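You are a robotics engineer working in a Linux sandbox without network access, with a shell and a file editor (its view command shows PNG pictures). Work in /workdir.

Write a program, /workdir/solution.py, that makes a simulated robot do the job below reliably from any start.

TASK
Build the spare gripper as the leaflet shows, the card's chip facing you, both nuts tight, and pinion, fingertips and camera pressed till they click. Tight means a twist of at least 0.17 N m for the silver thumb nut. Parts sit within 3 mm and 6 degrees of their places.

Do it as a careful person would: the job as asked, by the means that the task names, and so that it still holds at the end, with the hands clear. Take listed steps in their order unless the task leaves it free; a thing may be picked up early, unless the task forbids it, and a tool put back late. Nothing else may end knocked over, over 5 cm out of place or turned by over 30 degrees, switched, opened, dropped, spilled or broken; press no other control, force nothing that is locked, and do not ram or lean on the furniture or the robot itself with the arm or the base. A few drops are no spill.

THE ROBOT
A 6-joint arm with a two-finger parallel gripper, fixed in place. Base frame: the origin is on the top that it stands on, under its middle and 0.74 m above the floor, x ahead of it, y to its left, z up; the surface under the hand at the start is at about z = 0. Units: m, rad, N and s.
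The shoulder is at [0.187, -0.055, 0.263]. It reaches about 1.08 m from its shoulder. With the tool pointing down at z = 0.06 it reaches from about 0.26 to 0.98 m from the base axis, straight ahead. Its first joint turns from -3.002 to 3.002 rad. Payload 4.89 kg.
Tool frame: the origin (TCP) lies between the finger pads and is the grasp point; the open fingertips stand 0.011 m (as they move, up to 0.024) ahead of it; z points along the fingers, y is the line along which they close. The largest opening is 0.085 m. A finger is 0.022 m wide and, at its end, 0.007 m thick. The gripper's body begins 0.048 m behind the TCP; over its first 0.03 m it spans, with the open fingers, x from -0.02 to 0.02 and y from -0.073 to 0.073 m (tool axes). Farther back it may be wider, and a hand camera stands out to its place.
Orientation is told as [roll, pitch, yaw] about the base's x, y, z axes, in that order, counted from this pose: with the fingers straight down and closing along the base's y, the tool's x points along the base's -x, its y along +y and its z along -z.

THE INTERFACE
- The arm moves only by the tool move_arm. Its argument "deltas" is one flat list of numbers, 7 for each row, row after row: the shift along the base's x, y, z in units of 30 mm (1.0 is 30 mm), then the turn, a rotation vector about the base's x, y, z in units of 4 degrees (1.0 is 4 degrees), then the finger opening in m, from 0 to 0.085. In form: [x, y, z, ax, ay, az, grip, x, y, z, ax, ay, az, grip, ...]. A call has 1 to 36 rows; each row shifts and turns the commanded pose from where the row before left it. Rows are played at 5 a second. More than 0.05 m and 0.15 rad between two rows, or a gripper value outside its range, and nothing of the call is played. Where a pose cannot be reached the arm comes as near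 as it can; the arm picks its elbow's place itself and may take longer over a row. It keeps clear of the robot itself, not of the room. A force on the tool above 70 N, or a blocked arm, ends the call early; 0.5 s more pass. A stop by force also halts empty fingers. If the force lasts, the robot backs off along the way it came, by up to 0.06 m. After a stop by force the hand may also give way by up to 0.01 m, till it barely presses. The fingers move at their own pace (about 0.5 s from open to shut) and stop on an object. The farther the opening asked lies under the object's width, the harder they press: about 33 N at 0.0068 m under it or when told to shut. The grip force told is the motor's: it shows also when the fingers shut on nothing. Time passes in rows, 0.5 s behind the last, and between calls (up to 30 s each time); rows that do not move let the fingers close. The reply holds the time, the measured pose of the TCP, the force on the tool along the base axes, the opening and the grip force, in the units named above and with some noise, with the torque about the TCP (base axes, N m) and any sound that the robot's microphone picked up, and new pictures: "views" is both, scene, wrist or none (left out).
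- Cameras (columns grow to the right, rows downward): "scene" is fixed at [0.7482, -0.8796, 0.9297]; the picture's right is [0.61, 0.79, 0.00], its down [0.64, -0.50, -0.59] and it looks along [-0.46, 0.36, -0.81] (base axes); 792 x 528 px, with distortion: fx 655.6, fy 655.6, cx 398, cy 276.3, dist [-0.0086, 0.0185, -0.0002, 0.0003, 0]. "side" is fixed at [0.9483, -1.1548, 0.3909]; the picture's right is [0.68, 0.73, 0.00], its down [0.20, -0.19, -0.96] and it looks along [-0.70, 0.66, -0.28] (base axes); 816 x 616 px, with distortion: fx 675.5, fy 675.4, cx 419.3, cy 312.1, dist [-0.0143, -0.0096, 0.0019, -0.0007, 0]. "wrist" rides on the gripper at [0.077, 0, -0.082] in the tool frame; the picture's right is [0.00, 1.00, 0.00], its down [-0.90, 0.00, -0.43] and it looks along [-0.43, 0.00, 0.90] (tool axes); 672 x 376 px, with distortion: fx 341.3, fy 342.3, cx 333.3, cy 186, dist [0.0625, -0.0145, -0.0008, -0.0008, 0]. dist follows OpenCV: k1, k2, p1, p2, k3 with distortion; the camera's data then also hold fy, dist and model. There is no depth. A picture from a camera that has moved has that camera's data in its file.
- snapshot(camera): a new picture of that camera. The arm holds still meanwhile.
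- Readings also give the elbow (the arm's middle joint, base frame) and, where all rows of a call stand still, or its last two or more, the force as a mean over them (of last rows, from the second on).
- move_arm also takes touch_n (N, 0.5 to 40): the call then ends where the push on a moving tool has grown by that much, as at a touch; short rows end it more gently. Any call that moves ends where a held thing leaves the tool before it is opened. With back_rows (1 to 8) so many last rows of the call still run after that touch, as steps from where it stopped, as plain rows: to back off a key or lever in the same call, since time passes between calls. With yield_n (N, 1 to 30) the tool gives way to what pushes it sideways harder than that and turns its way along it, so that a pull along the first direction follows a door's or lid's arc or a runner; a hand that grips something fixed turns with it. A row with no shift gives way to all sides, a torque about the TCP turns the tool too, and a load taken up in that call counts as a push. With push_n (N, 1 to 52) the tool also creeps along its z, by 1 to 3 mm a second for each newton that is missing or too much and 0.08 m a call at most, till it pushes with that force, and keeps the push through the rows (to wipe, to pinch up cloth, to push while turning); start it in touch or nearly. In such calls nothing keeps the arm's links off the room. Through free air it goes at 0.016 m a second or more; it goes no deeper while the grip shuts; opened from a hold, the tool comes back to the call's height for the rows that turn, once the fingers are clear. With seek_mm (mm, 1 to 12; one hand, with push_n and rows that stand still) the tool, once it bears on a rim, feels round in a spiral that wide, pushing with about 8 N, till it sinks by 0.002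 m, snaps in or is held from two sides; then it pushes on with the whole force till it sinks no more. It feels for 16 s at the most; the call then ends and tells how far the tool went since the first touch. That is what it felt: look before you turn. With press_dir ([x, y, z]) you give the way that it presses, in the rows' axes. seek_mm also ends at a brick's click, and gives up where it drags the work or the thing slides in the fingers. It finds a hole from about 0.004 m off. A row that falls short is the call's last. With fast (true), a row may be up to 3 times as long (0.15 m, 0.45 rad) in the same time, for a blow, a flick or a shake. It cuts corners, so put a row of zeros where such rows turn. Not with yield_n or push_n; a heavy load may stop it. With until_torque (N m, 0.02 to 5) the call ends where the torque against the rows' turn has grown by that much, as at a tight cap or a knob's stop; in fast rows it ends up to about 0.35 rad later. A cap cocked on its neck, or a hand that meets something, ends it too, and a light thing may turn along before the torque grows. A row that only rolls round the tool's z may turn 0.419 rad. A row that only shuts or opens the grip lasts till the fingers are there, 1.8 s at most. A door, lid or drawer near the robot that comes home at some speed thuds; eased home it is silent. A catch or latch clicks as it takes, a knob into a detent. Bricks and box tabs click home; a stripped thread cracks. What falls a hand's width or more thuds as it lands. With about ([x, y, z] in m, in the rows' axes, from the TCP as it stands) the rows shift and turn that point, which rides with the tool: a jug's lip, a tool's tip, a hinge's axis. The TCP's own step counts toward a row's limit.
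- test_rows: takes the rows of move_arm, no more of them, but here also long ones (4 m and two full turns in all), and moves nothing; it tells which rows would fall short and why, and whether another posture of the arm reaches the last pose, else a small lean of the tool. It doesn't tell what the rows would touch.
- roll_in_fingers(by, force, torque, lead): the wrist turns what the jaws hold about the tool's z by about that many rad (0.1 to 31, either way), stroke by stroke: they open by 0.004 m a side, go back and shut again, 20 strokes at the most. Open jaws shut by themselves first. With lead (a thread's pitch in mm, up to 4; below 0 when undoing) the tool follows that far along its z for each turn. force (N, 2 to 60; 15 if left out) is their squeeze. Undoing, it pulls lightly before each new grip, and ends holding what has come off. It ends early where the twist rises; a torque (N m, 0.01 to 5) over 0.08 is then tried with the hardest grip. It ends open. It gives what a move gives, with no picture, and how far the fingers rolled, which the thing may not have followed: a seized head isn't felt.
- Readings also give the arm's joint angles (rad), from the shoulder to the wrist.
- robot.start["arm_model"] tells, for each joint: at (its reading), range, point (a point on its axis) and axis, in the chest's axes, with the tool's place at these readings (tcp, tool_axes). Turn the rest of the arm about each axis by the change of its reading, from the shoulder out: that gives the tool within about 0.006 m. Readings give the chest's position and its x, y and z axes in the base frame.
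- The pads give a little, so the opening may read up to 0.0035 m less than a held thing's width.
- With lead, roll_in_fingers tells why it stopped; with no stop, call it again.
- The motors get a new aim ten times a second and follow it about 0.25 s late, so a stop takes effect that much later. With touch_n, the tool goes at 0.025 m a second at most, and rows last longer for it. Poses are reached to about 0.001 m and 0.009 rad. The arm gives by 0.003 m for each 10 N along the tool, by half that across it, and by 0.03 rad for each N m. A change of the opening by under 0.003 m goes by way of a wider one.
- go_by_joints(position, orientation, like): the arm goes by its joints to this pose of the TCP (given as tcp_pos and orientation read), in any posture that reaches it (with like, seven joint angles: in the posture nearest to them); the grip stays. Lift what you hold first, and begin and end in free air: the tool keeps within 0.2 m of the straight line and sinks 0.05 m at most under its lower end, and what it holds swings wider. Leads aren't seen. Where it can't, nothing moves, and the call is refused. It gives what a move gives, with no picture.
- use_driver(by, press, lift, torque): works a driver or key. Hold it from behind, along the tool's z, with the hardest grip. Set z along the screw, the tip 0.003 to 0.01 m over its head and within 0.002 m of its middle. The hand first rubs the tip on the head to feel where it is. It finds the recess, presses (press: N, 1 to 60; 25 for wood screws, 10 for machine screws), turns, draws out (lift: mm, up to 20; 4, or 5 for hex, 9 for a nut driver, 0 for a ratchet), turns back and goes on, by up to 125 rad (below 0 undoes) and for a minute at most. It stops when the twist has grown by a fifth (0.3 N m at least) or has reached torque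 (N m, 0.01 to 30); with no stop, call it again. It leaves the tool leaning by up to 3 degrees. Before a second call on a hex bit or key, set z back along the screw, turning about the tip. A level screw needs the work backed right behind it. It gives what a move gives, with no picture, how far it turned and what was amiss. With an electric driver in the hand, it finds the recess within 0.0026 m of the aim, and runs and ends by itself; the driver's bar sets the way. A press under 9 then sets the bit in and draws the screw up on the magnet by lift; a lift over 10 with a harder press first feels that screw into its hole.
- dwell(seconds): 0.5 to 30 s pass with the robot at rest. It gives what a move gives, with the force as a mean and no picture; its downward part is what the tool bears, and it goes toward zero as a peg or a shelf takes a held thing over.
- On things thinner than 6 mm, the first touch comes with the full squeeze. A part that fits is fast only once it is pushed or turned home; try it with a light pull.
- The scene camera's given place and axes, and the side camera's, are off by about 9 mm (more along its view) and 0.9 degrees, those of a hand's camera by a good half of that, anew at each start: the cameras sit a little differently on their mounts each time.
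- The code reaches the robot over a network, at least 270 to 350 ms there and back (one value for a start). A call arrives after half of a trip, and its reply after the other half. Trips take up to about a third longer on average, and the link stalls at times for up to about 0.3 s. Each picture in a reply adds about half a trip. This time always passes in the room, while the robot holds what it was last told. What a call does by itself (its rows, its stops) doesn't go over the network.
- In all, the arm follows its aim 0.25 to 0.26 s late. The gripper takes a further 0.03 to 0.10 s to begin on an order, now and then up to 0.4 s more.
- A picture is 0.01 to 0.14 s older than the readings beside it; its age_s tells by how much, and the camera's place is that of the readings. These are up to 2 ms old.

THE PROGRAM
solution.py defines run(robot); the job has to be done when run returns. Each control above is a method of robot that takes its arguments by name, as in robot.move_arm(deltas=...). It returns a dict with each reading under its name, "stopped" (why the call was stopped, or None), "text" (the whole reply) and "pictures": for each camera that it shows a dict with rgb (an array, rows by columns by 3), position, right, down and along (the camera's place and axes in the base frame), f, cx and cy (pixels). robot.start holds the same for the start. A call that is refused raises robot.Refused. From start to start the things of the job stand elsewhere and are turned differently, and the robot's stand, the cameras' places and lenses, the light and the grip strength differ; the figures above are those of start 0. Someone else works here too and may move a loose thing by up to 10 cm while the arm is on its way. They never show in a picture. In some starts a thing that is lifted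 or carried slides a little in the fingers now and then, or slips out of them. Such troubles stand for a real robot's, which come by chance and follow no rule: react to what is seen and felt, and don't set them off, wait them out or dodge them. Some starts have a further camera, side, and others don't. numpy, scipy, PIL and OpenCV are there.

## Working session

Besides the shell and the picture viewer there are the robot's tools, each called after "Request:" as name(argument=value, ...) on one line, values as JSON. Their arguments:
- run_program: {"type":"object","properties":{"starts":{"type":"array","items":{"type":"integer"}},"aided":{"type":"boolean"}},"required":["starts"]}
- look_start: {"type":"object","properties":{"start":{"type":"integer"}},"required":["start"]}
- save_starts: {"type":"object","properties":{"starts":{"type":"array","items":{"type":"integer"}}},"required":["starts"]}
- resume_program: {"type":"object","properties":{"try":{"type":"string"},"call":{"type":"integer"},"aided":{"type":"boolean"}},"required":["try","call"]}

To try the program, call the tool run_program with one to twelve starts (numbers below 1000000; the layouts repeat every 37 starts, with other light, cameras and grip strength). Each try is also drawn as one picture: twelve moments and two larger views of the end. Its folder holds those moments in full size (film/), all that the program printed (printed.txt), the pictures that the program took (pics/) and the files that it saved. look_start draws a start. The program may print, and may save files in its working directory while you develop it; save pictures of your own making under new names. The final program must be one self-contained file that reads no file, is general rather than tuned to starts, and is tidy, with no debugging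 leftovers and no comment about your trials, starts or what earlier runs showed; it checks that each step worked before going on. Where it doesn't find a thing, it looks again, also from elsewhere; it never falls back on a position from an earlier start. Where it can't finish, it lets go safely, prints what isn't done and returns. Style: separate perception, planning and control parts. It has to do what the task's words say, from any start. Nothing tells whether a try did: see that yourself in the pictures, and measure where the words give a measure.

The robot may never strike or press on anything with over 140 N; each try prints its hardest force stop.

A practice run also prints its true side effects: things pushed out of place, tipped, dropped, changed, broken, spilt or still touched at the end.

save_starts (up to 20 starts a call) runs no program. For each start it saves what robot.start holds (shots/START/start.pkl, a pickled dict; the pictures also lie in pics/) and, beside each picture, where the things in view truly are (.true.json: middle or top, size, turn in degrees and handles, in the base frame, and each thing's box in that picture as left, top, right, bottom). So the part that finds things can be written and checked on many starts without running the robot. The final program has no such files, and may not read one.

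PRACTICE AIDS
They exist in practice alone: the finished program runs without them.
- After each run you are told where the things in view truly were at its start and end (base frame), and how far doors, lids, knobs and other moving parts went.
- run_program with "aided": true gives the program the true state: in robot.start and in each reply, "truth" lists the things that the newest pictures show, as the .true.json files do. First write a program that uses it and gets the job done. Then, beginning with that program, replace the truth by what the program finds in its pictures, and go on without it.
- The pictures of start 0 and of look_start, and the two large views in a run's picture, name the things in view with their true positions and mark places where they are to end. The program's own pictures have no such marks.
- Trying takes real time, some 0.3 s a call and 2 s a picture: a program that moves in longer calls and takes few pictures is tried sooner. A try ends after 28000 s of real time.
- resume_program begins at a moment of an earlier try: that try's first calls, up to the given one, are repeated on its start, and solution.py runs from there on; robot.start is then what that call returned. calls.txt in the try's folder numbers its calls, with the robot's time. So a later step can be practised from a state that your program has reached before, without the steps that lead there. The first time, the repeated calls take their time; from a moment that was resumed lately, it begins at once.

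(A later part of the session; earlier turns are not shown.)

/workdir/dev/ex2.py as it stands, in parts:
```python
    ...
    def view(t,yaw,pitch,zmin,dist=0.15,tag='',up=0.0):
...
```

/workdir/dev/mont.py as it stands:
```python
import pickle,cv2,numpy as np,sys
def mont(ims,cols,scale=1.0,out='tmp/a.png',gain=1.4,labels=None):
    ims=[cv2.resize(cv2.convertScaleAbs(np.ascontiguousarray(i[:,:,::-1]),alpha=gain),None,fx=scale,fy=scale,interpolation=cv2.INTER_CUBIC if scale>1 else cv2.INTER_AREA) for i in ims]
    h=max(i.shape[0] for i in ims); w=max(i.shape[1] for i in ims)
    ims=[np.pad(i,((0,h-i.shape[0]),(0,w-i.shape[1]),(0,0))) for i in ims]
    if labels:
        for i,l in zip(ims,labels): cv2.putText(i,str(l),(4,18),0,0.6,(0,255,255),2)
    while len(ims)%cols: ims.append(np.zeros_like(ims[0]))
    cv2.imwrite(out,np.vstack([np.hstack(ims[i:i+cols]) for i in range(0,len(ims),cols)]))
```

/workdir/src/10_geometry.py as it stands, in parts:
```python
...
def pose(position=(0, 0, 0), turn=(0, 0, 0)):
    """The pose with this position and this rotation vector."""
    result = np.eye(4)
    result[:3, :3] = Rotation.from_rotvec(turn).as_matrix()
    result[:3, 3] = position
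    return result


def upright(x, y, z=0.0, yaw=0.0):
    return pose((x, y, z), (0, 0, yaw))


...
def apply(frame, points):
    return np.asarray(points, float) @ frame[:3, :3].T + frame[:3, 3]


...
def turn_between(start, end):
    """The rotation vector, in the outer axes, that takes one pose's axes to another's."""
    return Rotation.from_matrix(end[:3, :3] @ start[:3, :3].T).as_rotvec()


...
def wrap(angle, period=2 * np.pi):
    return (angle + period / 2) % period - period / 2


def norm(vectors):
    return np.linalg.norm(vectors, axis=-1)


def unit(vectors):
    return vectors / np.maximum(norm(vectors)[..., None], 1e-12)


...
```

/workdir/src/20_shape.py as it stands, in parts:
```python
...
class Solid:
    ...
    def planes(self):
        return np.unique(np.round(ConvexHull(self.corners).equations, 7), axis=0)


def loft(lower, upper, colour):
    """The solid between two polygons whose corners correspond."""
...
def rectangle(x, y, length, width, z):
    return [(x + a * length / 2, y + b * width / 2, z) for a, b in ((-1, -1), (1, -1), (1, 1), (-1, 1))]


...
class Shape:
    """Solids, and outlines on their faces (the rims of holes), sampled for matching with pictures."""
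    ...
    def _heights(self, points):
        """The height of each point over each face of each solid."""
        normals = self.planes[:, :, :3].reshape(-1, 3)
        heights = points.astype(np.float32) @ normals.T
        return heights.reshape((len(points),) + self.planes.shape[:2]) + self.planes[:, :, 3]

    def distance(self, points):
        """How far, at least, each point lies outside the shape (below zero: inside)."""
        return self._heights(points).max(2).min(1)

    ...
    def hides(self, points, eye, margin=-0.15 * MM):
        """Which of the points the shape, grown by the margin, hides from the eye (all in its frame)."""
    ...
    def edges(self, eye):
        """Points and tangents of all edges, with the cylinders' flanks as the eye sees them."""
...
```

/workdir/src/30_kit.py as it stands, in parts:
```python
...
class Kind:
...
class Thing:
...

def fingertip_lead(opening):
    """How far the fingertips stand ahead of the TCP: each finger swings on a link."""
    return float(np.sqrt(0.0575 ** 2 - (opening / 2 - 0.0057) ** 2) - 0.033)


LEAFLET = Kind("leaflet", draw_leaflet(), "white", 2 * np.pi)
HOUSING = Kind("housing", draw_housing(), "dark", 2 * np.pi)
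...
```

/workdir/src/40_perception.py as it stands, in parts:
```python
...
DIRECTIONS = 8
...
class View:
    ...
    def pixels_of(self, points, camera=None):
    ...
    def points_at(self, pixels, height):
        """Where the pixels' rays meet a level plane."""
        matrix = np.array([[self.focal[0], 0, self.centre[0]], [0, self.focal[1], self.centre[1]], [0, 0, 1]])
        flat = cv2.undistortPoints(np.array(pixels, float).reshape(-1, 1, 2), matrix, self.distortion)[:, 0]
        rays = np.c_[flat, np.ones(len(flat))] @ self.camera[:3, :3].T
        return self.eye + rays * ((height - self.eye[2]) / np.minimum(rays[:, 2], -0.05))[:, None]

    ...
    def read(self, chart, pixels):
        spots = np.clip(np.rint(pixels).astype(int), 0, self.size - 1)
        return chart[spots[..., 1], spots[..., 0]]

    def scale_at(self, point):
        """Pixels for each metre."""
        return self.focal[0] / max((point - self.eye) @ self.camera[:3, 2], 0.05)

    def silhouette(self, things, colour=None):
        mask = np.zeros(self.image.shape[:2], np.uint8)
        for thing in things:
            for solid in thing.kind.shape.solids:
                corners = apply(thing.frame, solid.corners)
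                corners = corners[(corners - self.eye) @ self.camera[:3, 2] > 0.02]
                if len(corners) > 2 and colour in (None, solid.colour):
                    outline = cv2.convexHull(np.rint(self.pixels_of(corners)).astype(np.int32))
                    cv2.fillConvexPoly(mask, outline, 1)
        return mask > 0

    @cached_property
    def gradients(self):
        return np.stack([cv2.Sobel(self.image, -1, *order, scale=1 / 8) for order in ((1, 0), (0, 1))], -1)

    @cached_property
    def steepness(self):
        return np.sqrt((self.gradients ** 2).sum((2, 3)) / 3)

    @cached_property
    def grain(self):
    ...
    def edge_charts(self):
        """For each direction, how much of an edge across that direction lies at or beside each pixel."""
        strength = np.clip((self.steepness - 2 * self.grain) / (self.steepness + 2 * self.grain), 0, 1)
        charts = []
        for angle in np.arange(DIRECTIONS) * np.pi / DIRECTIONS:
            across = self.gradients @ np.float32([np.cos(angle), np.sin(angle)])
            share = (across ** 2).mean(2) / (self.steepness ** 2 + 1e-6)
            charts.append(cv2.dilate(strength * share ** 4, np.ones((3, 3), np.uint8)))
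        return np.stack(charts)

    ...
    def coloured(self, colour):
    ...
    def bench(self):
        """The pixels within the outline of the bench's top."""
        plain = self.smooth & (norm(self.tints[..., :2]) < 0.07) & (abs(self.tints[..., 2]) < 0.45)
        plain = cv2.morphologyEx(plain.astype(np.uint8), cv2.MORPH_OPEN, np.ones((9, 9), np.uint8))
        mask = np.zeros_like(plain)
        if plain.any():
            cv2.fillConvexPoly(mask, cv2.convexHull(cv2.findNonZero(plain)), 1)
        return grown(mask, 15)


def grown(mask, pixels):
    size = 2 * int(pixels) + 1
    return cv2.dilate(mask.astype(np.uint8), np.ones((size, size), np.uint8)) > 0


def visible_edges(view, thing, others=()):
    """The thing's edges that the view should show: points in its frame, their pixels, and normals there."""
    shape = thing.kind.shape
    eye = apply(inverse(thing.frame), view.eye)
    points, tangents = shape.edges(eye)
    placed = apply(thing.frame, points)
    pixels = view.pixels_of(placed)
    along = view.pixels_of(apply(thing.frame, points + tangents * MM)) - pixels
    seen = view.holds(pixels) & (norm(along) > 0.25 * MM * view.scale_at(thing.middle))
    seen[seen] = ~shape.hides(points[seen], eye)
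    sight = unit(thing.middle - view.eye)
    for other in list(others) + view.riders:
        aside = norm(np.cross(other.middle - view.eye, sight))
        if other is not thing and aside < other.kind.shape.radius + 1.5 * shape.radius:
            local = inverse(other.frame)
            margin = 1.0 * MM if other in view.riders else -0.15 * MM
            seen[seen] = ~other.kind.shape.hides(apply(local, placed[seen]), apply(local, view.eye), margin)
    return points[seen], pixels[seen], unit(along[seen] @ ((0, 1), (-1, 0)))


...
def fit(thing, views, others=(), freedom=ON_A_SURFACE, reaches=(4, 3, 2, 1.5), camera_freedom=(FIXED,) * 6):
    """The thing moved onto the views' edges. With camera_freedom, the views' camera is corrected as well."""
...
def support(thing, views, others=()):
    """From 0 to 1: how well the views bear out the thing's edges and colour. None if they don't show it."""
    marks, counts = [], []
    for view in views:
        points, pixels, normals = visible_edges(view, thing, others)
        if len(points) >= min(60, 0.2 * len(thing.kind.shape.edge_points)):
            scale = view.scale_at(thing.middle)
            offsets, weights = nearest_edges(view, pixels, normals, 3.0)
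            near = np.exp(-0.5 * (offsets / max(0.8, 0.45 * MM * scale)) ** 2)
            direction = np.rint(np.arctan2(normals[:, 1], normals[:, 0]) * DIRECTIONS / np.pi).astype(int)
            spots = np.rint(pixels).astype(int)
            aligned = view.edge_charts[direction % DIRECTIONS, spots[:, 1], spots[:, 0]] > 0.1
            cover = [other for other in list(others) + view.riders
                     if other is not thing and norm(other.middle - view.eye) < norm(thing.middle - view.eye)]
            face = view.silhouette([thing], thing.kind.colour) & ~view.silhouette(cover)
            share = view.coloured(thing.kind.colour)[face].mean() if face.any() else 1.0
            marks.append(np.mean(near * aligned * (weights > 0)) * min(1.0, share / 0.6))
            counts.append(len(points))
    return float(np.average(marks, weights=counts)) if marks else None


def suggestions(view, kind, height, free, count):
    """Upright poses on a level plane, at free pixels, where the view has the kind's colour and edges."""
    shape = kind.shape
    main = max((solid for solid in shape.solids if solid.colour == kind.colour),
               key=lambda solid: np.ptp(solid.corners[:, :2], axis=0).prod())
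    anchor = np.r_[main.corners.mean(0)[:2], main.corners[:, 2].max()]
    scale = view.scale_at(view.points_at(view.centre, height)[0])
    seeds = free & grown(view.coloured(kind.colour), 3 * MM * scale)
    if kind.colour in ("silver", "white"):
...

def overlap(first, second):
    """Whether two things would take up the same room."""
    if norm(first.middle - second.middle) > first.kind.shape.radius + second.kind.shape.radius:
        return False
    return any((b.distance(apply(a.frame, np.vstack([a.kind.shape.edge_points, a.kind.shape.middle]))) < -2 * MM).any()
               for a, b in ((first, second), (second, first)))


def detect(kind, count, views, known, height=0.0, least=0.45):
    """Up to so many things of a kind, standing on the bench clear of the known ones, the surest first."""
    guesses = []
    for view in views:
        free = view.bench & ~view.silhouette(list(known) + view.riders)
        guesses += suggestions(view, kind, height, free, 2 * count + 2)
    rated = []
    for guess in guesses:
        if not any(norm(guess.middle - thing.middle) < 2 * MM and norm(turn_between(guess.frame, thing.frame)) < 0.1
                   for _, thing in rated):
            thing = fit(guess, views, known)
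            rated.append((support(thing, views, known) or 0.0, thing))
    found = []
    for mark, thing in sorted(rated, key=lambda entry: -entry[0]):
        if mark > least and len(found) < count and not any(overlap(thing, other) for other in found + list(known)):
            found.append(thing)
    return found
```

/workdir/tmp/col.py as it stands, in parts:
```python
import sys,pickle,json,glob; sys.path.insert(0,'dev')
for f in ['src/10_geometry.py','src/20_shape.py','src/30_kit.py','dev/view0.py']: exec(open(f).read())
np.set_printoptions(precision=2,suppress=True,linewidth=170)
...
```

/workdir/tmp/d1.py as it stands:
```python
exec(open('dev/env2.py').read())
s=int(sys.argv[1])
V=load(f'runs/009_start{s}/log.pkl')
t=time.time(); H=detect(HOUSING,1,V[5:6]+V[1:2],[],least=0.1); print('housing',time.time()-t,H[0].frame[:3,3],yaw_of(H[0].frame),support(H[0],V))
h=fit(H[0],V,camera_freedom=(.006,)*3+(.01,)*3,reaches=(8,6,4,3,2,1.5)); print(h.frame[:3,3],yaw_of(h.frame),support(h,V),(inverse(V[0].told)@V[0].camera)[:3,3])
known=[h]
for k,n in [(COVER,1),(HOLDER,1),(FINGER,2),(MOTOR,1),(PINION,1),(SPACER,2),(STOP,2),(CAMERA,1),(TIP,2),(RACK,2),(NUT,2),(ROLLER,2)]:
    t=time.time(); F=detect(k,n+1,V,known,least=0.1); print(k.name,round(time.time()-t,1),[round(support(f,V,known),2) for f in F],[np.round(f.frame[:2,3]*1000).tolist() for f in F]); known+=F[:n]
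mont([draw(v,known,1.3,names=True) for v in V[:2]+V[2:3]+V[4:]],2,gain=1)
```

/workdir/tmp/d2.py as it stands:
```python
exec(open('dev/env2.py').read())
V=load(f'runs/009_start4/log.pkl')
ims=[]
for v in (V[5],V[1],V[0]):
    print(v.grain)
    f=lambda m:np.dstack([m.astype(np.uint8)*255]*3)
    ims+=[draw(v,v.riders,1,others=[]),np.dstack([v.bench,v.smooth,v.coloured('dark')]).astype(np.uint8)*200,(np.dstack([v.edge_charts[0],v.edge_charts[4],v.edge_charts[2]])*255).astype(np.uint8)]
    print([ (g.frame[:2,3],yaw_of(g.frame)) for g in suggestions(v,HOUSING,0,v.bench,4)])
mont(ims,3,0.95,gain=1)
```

View /workdir/tmp/a.png

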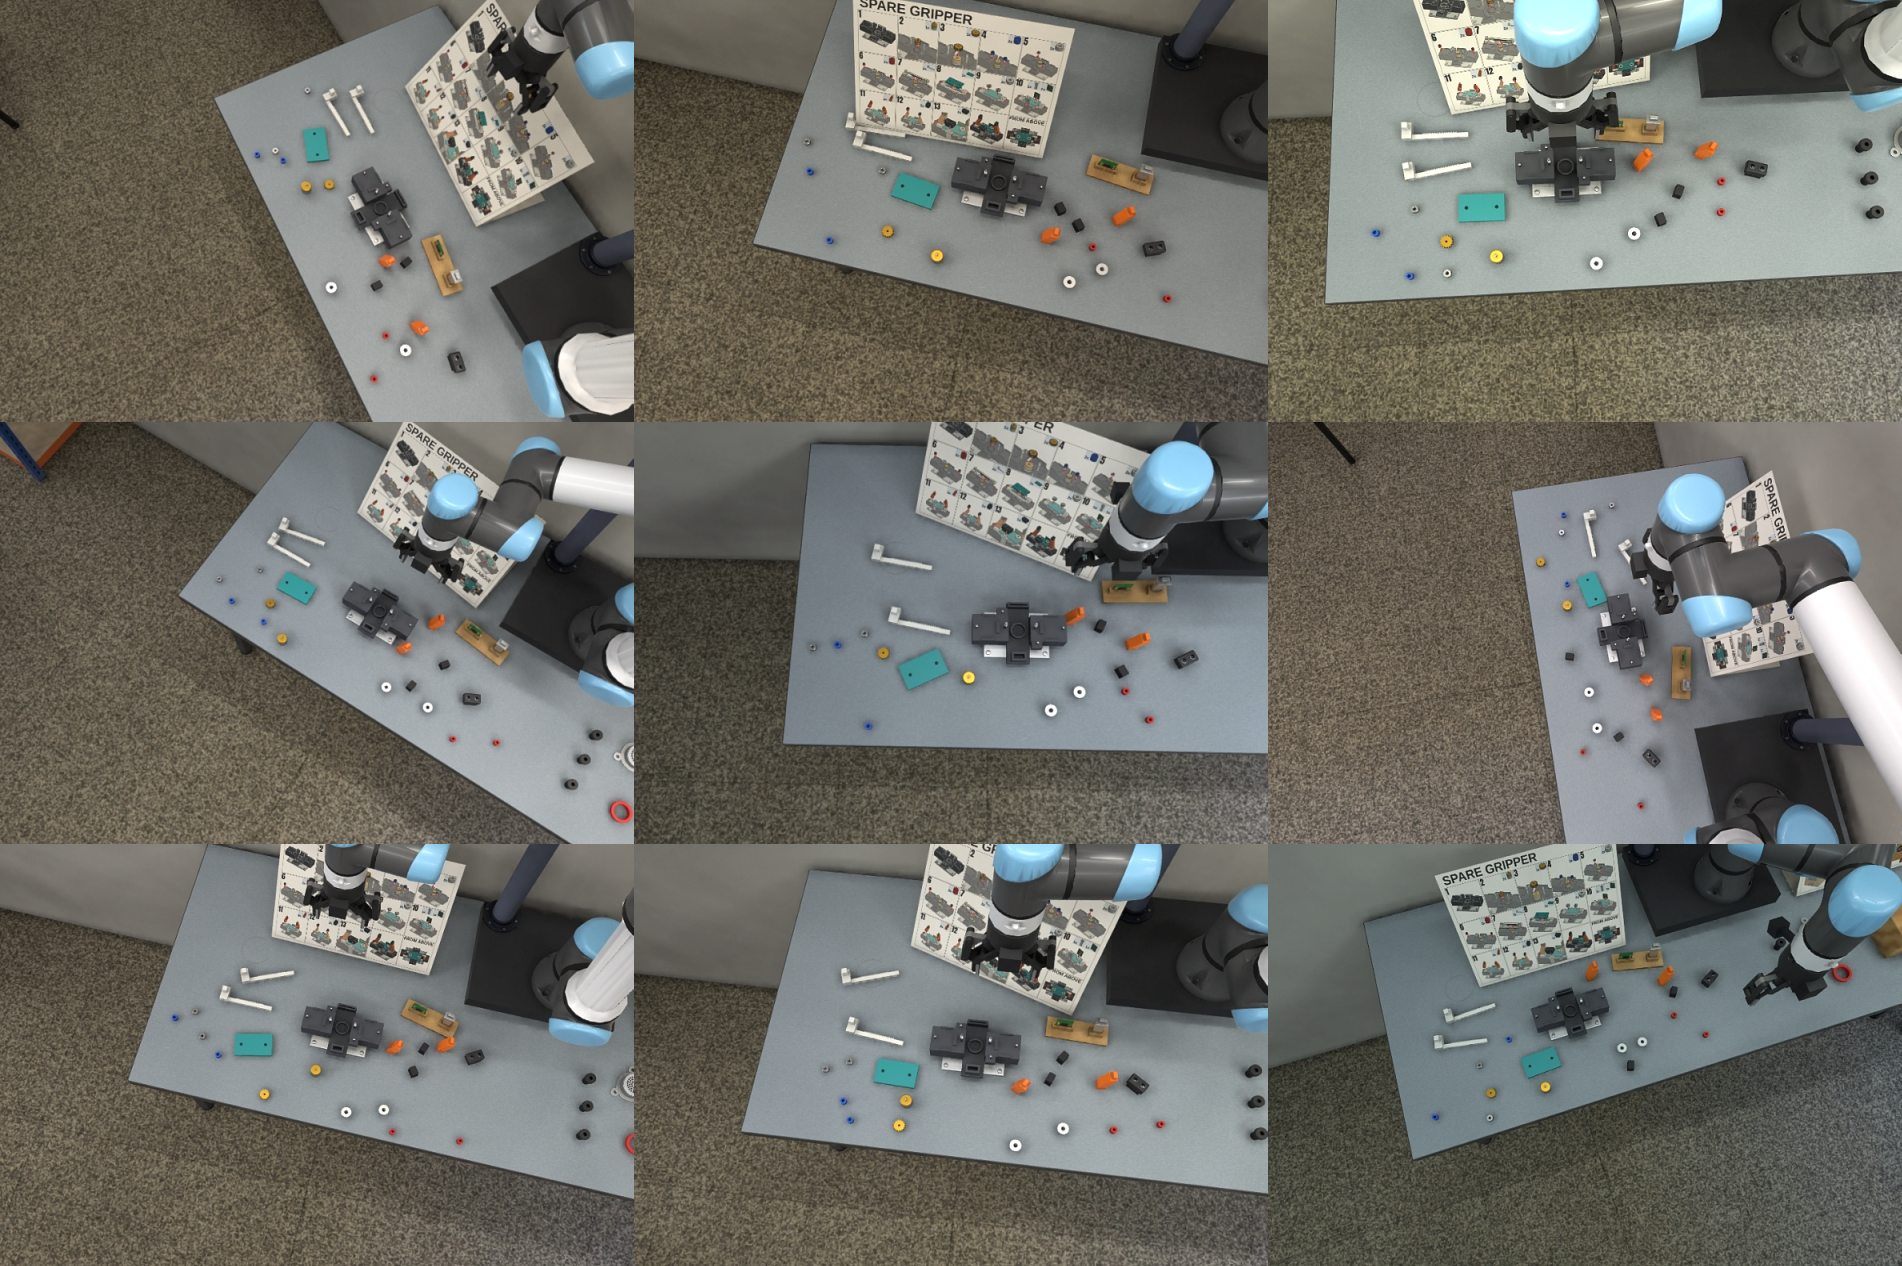

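```bash
cd /workdir; kill -- -$(cat /tmp/bash_jobs.1000/0b572b8e1101/pid); python3 - <<'E'
s=open('src/40_perception.py').read()
a=s.index('def suggestions('); b=s.index('def overlap(')
s=s[:a]+'''def direction_of(vectors):
    """The number of the edge chart for edges across these directions in a picture."""
    return np.rint(np.arctan2(vectors[..., 1], vectors[..., 0]) * DIRECTIONS / np.pi).astype(int) % DIRECTIONS


@lru_cache(maxsize=None)
def sketch(shape, toward):
    """A few of the edges that are seen from a rough direction: their points, and points a step along them."""
    eye = shape.middle + 0.3 * unit(np.array(toward, float))
    points, tangents = shape.edges(eye)
    order = np.random.default_rng(0).permutation(len(points))[:300]
    order = order[norm(np.cross(tangents[order], unit(eye - points[order]))) > 0.3]
    order = order[~shape.hides(points[order], eye)][:80]
    return np.stack([points[order], points[order] + tangents[order] * MM])


def suggestions(view, kind, height, free, count):
    """Upright poses on a level plane, at free pixels, where the view has the kind's colour and edges."""
    shape = kind.shape
    main = max((solid for solid in shape.solids if solid.colour == kind.colour),
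               key=lambda solid: np.ptp(solid.corners[:, :2], axis=0).prod())
    anchor = np.r_[main.corners.mean(0)[:2], main.corners[:, 2].max()]
    scale = view.scale_at(view.points_at(view.centre, height)[0])
    seeds = free & grown(view.coloured(kind.colour), 3 * MM * scale)
    if kind.colour in ("silver", "white"):
        seeds &= grown(view.steepness > 5 * view.grain, 7 * MM * scale)
    seeds = np.argwhere(seeds[::2, ::2])[:, ::-1] * 2
    turn = min(12 * DEG, 3.0 / (scale * norm(shape.corners[:, :2] - anchor[:2]).max()))
    yaws = np.linspace(0, kind.period, int(kind.period / turn) + 1, endpoint=False)
    turned = [upright(0, 0, 0, yaw) @ pose(-anchor) for yaw in yaws]
    border = 150
    charts = np.pad(view.edge_charts, ((0, 0), (border, border), (border, border)))
    strides = np.array([1, charts.shape[2]])
    tiles = (seeds // 56) @ (1, 1000)
    found = []
    for tile in np.unique(tiles):
        spots = seeds[tiles == tile]
        middle = spots.mean(0)
        place = view.points_at(middle, height + anchor[2])[0]
        for yaw, frame in zip(yaws, turned):
            toward = np.rint(5 * unit(view.eye - place) @ frame[:3, :3]).astype(int)
            pixels, further = view.pixels_of(apply(frame, sketch(shape, tuple(toward))) + place)
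            offsets = np.clip(np.rint(pixels - middle).astype(int), -border, border) @ strides
            offsets += direction_of((further - pixels) @ ((0, 1), (-1, 0))) * charts[0].size
            marks = charts.take(((spots + border) @ strides)[:, None] + offsets).mean(1)
            found += [(marks[i], spots[i], yaw) for i in np.argsort(-marks)[:3 if kind.period else 60]]
    chosen = []
    for mark, spot, yaw in sorted(found, key=lambda entry: -entry[0]):
        if mark < 0.1 or len(chosen) == count:
            break
        if all(norm(spot - other) > 8 * MM * scale or abs(wrap(yaw - other_yaw, kind.period or 1)) > 0.5
               for other, other_yaw in chosen):
            chosen.append((spot, yaw))
    return [Thing(kind, upright(*view.points_at(spot, height + anchor[2])[0], yaw) @ pose(-anchor))
            for spot, yaw in chosen]


'''+s[b:]
s=s.replace('''            direction = np.rint(np.arctan2(normals[:, 1], normals[:, 0]) * DIRECTIONS / np.pi).astype(int)
            spots = np.rint(pixels).astype(int)
            aligned = view.edge_charts[direction % DIRECTIONS, spots[:, 1], spots[:, 0]] > 0.1
''','''            spots = np.rint(pixels).astype(int)
            aligned = view.edge_charts[direction_of(normals), spots[:, 1], spots[:, 0]] > 0.1
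''')
open('src/40_perception.py','w').write(s)
E
time timeout 200 python3 tmp/d2.py
```

```text
0.8427941799163818
[(array([ 0.27  , -0.4866]), 0.02869034386839994), (array([ 0.2692, -0.4865]), -3.1272474816555933), (array([ 0.2752, -0.4921]), 0.14345171934199968), (array([ 0.2684, -0.4606]), -0.0)]
0.96495521068573
[(array([ 0.2725, -0.4867]), -0.0), (array([ 0.4929, -0.3702]), -0.2582130948155996), (array([ 0.4896, -0.3769]), -0.3155937825523989), (array([ 0.2735, -0.4849]), -3.1272474816555933)]
0.9710424542427063
[(array([ 0.4941, -0.1547]), -0.17214206321039982), (array([ 0.4998, -0.1545]), 2.811653699103194), (array([ 0.4981, -0.1442]), 2.782963355234794), (array([ 0.489 , -0.1631]), -0.2582130948155996)]
real	0m14.643s
user	0m14.738s
sys	0m0.392s
```

View /workdir/tmp/a.png

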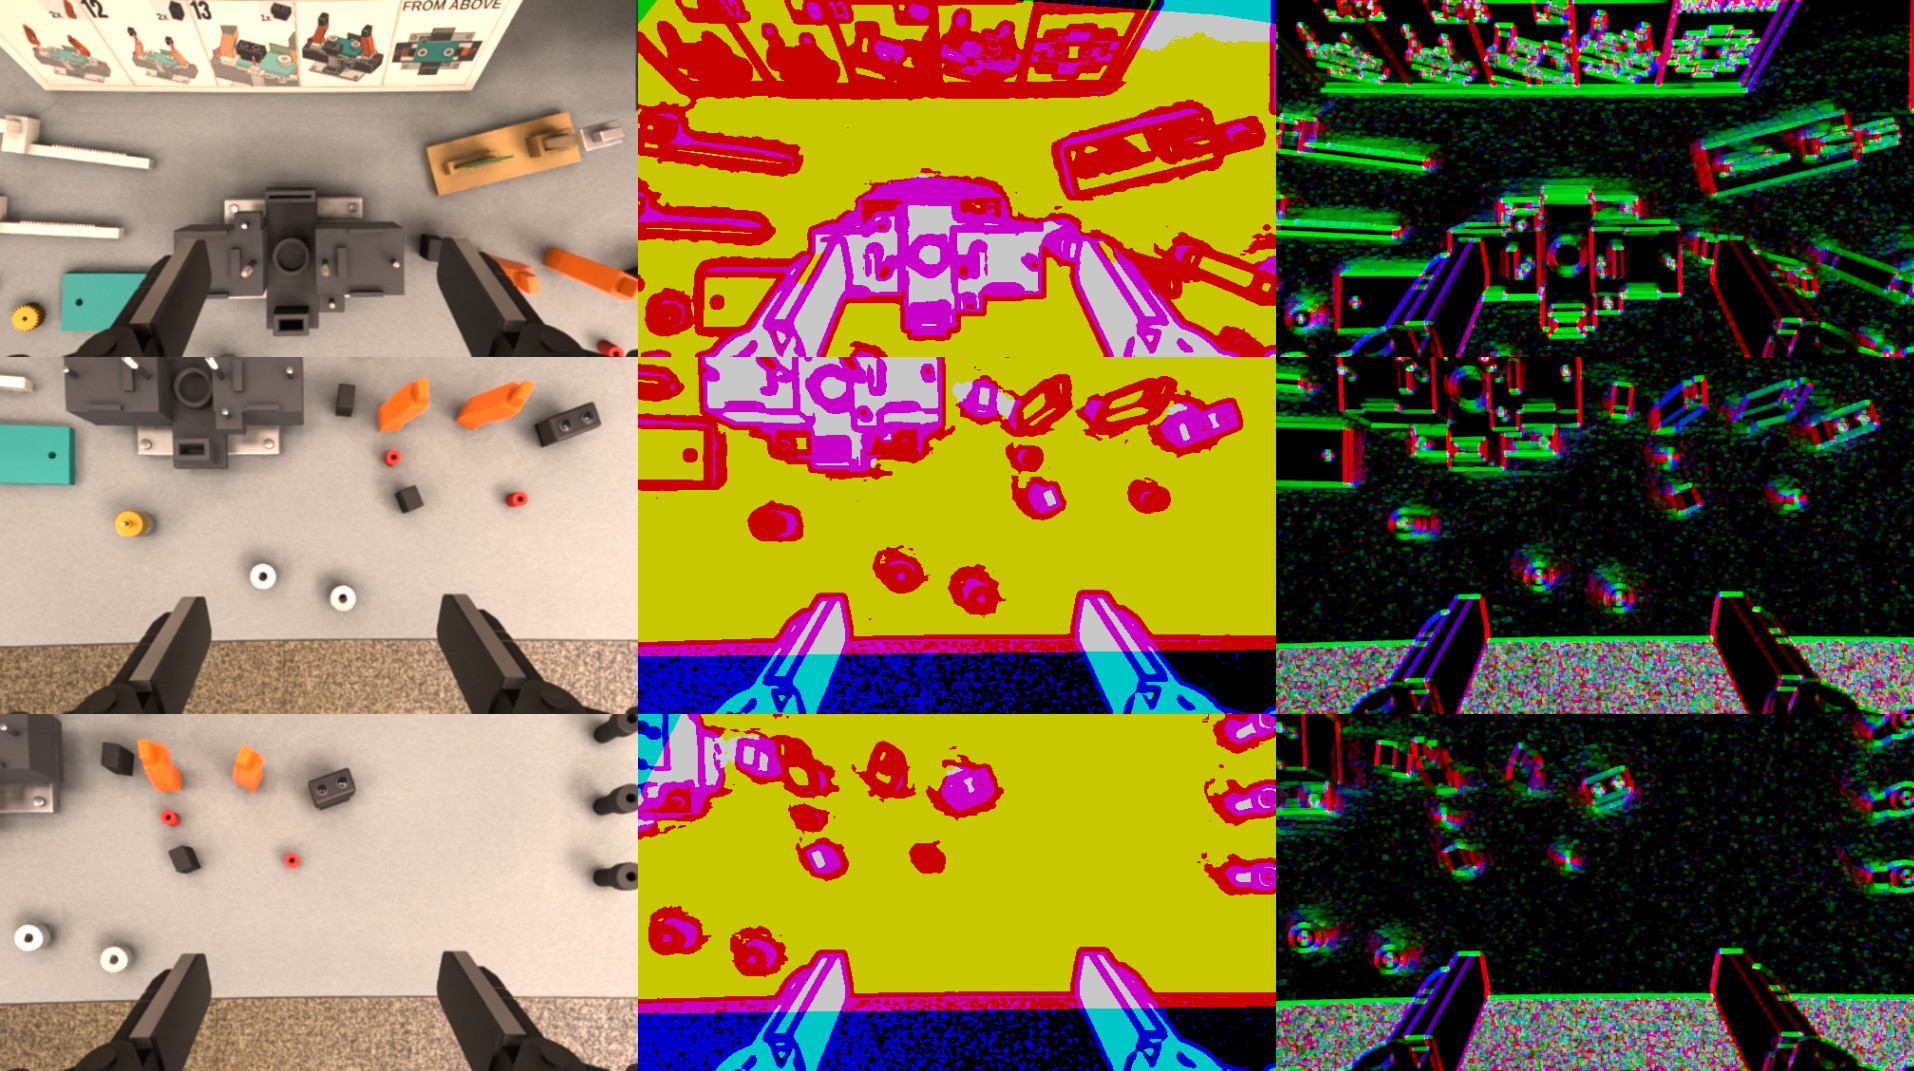

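```bash
cd /workdir; python3 - <<'E'
s=open('src/40_perception.py').read()
a=s.index('        strength = np.clip((self.steepness - 2'); b=s.index('    @cached_property\n    def smooth')
s=s[:a]+'''        rise = self.steepness - 0.8 * cv2.GaussianBlur(self.steepness, (0, 0), 2.0) - self.grain
        strength = np.maximum(rise, 0) / (abs(rise) + self.grain)
        charts = []
        for angle in np.arange(DIRECTIONS) * np.pi / DIRECTIONS:
            across = self.gradients @ np.float32([np.cos(angle), np.sin(angle)])
            share = (across ** 2).mean(2) / (self.steepness ** 2 + 1e-6)
            charts.append(cv2.dilate(strength * share ** 4, np.ones((3, 3), np.uint8)))
        return np.stack(charts)

'''+s[b:]
s=s.replace("charts = np.pad(view.edge_charts, ((0, 0)","charts = np.pad(view.edge_charts * view.bench, ((0, 0)")
open('src/40_perception.py','w').write(s)
s=open('tmp/d1.py').read()
s=s.replace("V[5:6]+V[1:2]","V[5:6]")
open('tmp/d1.py','w').write(s)
E
time timeout 300 python3 tmp/d1.py 4
```

```text
Traceback (most recent call last):
  File "/workdir/tmp/d1.py", line 4, in <module>
    t=time.time(); H=detect(HOUSING,1,V[5:6],[],least=0.1); print('housing',time.time()-t,H[0].frame[:3,3],yaw_of(H[0].frame),support(H[0],V))
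                                                                                          ~^^^
IndexError: list index out of range

real	0m6.109s
user	0m6.579s
sys	0m0.396s
```

View /workdir/tmp/a.png

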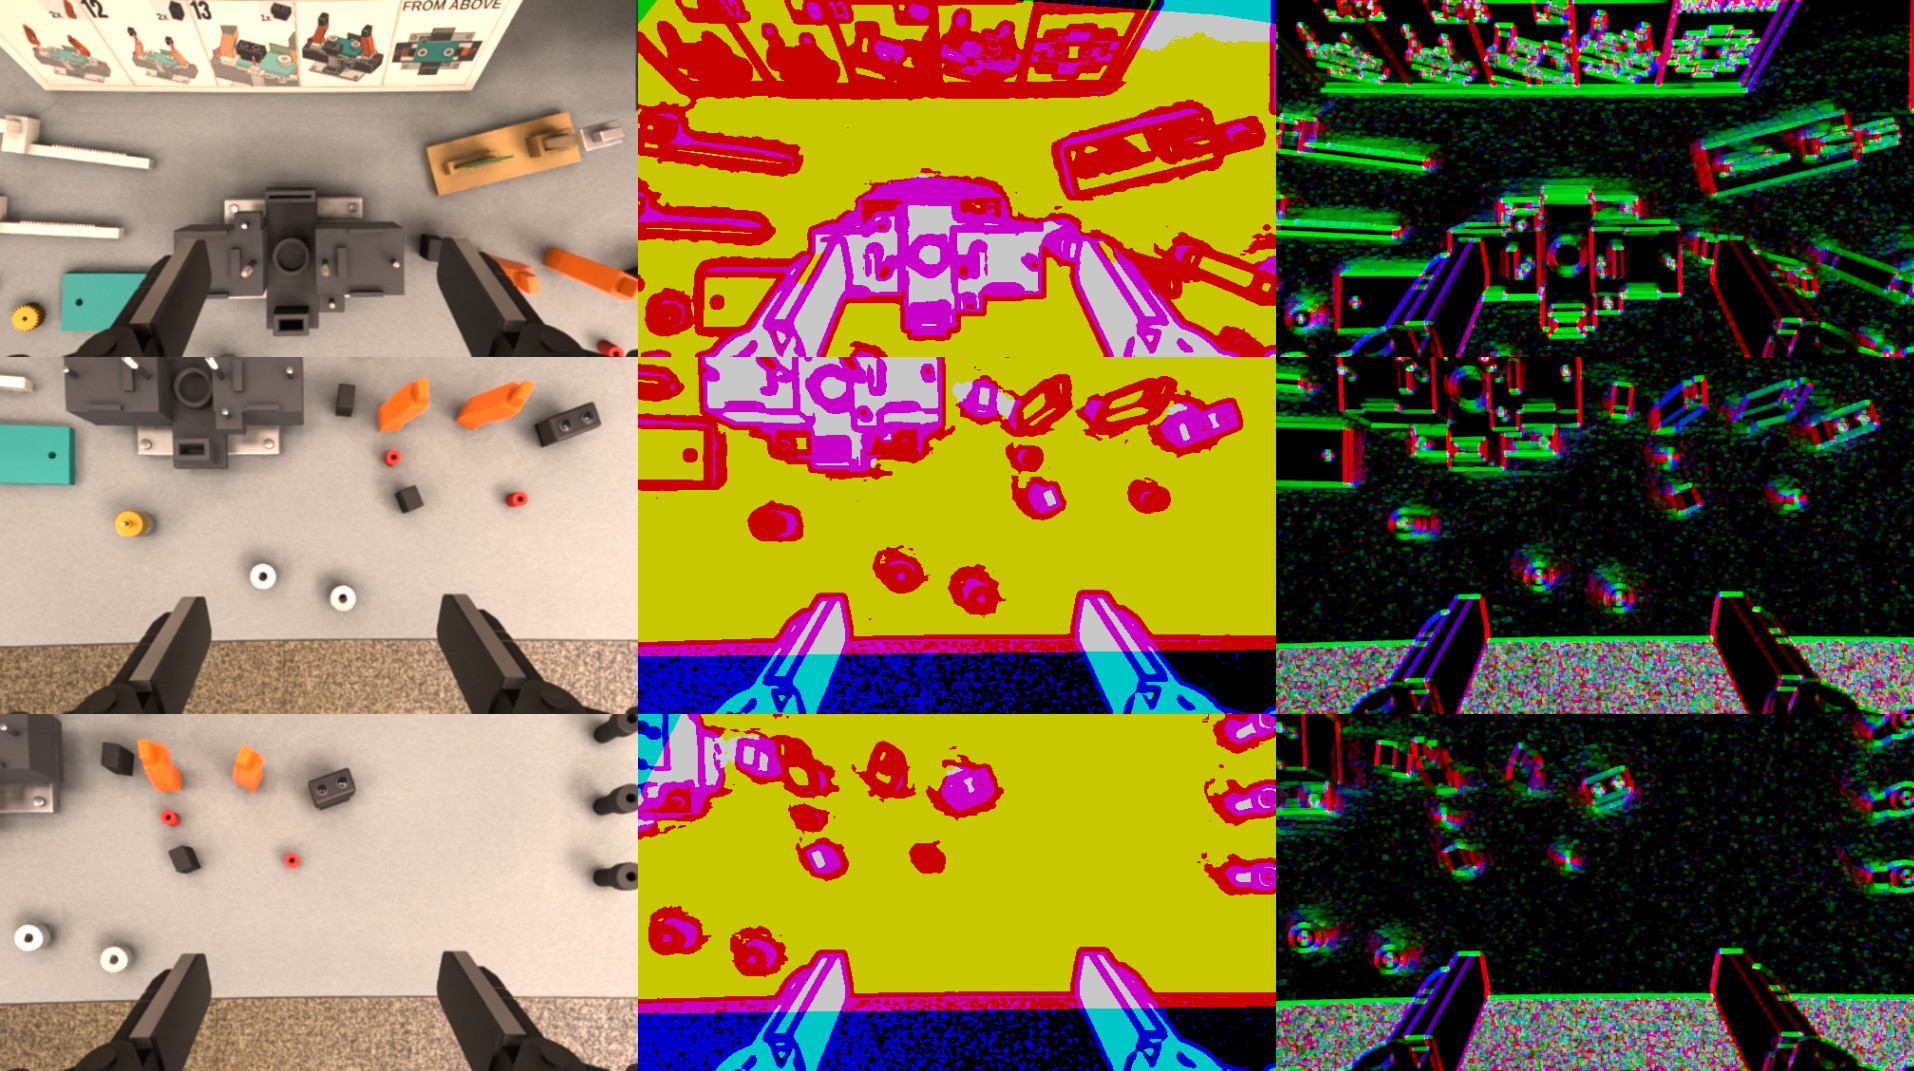

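```bash
cd /workdir; python3 - <<'E'
s=open('src/30_kit.py').read()
a=s.index('@lru_cache(maxsize=None)\ndef hand_at'); b=s.index('def fingertip_lead')
s=s[:a]+'''def draw_palm():
    """The robot's own palm, camera and wrist flange, in the tool's frame."""
    return Shape([box(0, 0, 40, 60, -72, -62, "dark"), box(0, 0, 75, 85, -150, -72, "dark"),
                  box(62, 0, 66, 34, -130, -72, "dark"), box(-50, 0, 30, 40, -140, -95, "dark")], spacing=6.0)


@lru_cache(maxsize=None)
def jaws_at(opening_mm):
    """The robot's own fingers and their links, in the tool's frame."""
    pad, tip = opening_mm / 2, fingertip_lead(opening_mm * MM) / MM
    links = [((22, pad, pad + 7.5, tip), (22, pad, pad + 7.5, tip - 38)),
             ((15, pad + 6, pad + 13, tip - 4), (27, pad + 2, pad + 32, tip - 48)),
             ((39, pad + 1, pad + 14, tip - 39), (39, 6, 20, -78)),
             ((27, pad + 18, pad + 32, tip - 48), (27, 50, 69, -62 - 0.3 * opening_mm))]
    solids = [loft(*(rectangle(0, side * (inner + outer) / 2, width, outer - inner, z)
                     for width, inner, outer, z in ends), "dark") for ends in links for side in (-1, 1)]
    return Kind("jaws", Shape(solids, spacing=3.0), "dark", np.pi)


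'''+s[b:]
s=s.replace('LEAFLET = Kind(','PALM = Kind("palm", draw_palm(), "dark", 2 * np.pi)\nLEAFLET = Kind(')
open('src/30_kit.py','w').write(s)
E
sed -i 's/hand_at/jaws_at/' dev/env2.py; time timeout 300 python3 tmp/d1.py 4
```

```text
housing 5.294861555099487 [ 0.2696 -0.4859 -0.    ] 0.012791799991727236 0.3248756617059351
[ 0.2701 -0.489  -0.    ] 0.00015365191630580544 0.7657521391735367 [-0.0009 -0.0005 -0.0044]
cover 4.5 [0.9, 0.29] [[320.0, -669.0], [318.0, -714.0]]
holder 10.7 [0.75, 0.63] [[179.0, -282.0], [179.0, -282.0]]
finger 6.9 [0.8, 0.76, 0.14] [[286.0, -303.0], [287.0, -224.0], [278.0, -244.0]]
motor 3.5 [0.75, 0.38] [[388.0, -557.0], [333.0, -749.0]]
pinion 3.4 [0.7, 0.28] [[333.0, -748.0], [323.0, -747.0]]
spacer 0.9 [0.95, 0.9, 0.28] [[482.0, -766.0], [404.0, -731.0], [403.0, -737.0]]
end stop 3.7 [0.93, 0.92, 0.33] [[369.0, -186.0], [326.0, -306.0], [363.0, -187.0]]
camera 6.8 [0.68, 0.37] [[301.0, -146.0], [319.0, 123.0]]
fingertip 6.3 [0.84, 0.8, 0.5] [[367.0, -291.0], [270.0, -353.0], [249.0, 124.0]]
rack 27.8 [0.81, 0.78, 0.51] [[235.0, -727.0], [163.0, -696.0], [524.0, -122.0]]
thumb nut 5.3 [0.76, 0.76, 0.74] [[441.0, -436.0], [441.0, -436.0], [463.0, -358.0]]
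roller 5.3 [0.81, 0.8, 0.66] [[301.0, -794.0], [353.0, -814.0], [514.0, -561.0]]
real	1m36.216s
user	1m47.306s
sys	0m0.735s
```

```bash
cd /workdir; python3 - <<'E'
s=open('src/40_perception.py').read()
a=s.index('def overlap(')
s=s[:a]+'''def overlap(first, second):
    """Whether two things would take up the same room."""
    if norm(first.middle - second.middle) > first.kind.shape.radius + second.kind.shape.radius:
        return False
    for one, other in ((first, second), (second, first)):
        shape = one.kind.shape
        probes = np.vstack([shape.edge_points] + [solid.corners.mean(0) for solid in shape.solids])
        if other.distance(apply(one.frame, probes)).min() < -2 * MM:
            return True
    return False


def detect(kind, count, views, known, height=0.0, least=0.5):
    """Up to so many things of a kind, standing on the bench clear of the known ones, the surest first."""
    rated = []
    for view in views:
        free = view.bench & ~view.silhouette(list(known) + view.riders)
        for guess in suggestions(view, kind, height, free, 2 * count + 2):
            if any(norm(guess.middle - thing.middle) < 3 * MM and norm(turn_between(guess.frame, thing.frame)) < 0.2
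                   for _, thing in rated):
                continue
            thing = fit(guess, [view], known, reaches=(4, 2))
            if (support(thing, [view], known) or 0.0) > 0.7 * least:
                thing = fit(thing, views, known, reaches=(3, 2, 1.5))
                rated.append((support(thing, views, known) or 0.0, thing))
    found = []
    for mark, thing in sorted(rated, key=lambda entry: -entry[0]):
        if mark > least and len(found) < count and not any(overlap(thing, other) for other in found + list(known)):
            found.append(thing)
    return found


'''
s=s.replace("        return grown(mask, 15)\n","        return mask > 0\n")
s=s.replace("view.edge_charts * view.bench,","view.edge_charts * grown(view.bench, 15),")
s=s.replace('''    seen[seen] = ~shape.hides(points[seen], eye)
    sight''','''    seen[seen] = ~shape.hides(points[seen], eye)
    sight''')
s=s.replace('''        if other is not thing and aside < other''','''        if other is not thing and seen.any() and aside < other''')
open('src/40_perception.py','w').write(s)
s=open('src/20_shape.py').read()
s=s.replace('''        return heights.reshape((len(points),) + self.planes.shape[:2]) + self.planes[:, :, 3]
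''','''        return heights.reshape((len(points),) + self.planes.shape[:2]) + self.planes[:, :, 3]
''')
open('src/20_shape.py','w').write(s)
s=open('tmp/d1.py').read()
s=s.replace("least=0.1); print(k.name","least=0.4); print(k.name")
open('tmp/d1.py','w').write(s)
E
export OMP_NUM_THREADS=1 OPENBLAS_NUM_THREADS=1; time timeout 300 python3 -m cProfile -s tottime tmp/d1.py 4 | head -40 | cut -c1-150
```

```text
housing 6.263096570968628 [ 0.2696 -0.4859 -0.    ] 0.01274197002822416 0.3252385285656028
[ 0.2701 -0.489  -0.    ] 0.00015768138090569588 0.7657422460330442 [-0.0009 -0.0005 -0.0044]
cover 3.2 [0.9] [[320.0, -669.0]]
holder 5.5 [0.75] [[179.0, -282.0]]
finger 3.8 [0.8, 0.76] [[286.0, -303.0], [287.0, -224.0]]
motor 2.6 [0.75] [[388.0, -557.0]]
pinion 1.6 [0.69] [[333.0, -749.0]]
spacer 0.6 [0.95, 0.9] [[482.0, -766.0], [404.0, -731.0]]
end stop 2.0 [0.93, 0.92] [[369.0, -186.0], [326.0, -306.0]]
camera 4.7 [0.68] [[301.0, -146.0]]
fingertip 4.6 [0.84, 0.8, 0.43] [[367.0, -291.0], [270.0, -353.0], [317.0, 130.0]]
rack 32.0 [0.81, 0.78, 0.45] [[235.0, -727.0], [163.0, -696.0], [90.0, -471.0]]
thumb nut 7.1 [0.76, 0.75, 0.59] [[441.0, -436.0], [463.0, -358.0], [390.0, 131.0]]
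roller 7.1 [0.81, 0.8, 0.46] [[301.0, -794.0], [353.0, -814.0], [299.0, -800.0]]
         23373666 function calls (23359026 primitive calls) in 87.046 seconds

   Ordered by: internal time

   ncalls  tottime  percall  cumtime  percall filename:lineno(function)
   584366   10.337    0.000   10.337    0.000 {method 'reduce' of 'numpy.ufunc' objects}
   206186   10.244    0.000   17.067    0.000 40_perception.py:33(pixels_of)
       85    9.769    0.115   38.566    0.454 40_perception.py:246(suggestions)
   598198    4.708    0.000    4.922    0.000 10_geometry.py:43(apply)
   296707    3.998    0.000    9.007    0.000 _linalg.py:2623(norm)
   114120    3.698    0.000    3.698    0.000 {method 'take' of 'numpy.ndarray' objects}
     1321    3.345    0.003    8.952    0.007 40_perception.py:109(coloured)
    17149    2.581    0.000    7.249    0.000 20_shape.py:110(hides)
   109778    2.238    0.000    7.171    0.000 numeric.py:1556(cross)
   206803    1.943    0.000    2.176    0.000 shape_base.py:380(stack)
     4345    1.885    0.000    4.276    0.001 40_perception.py:154(nearest_edges)
   222786    1.866    0.000    3.027    0.000 10_geometry.py:36(inverse)
   658935    1.760    0.000    2.718    0.000 numeric.py:1420(normalize_axis_tuple)
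    13035    1.629    0.000    1.629    0.000 {remap}
     8045    1.205    0.000   21.416    0.003 40_perception.py:134(visible_edges)
   115349    1.200    0.000    1.316    0.000 40_perception.py:230(direction_of)
   329464    1.190    0.000    4.452    0.000 numeric.py:1482(moveaxis)
        7    1.188    0.170    1.680    0.240 40_perception.py:85(edge_charts)
   119006    1.145    0.000    3.677    0.000 _methods.py:117(_mean)
   118464    1.070    0.000    1.662    0.000 _methods.py:98(_clip)
   293555    1.056    0.000    1.454    0.000 _twodim_base_impl.py:176(eye)
real	1m27.218s
user	1m26.372s
sys	0m0.764s
```

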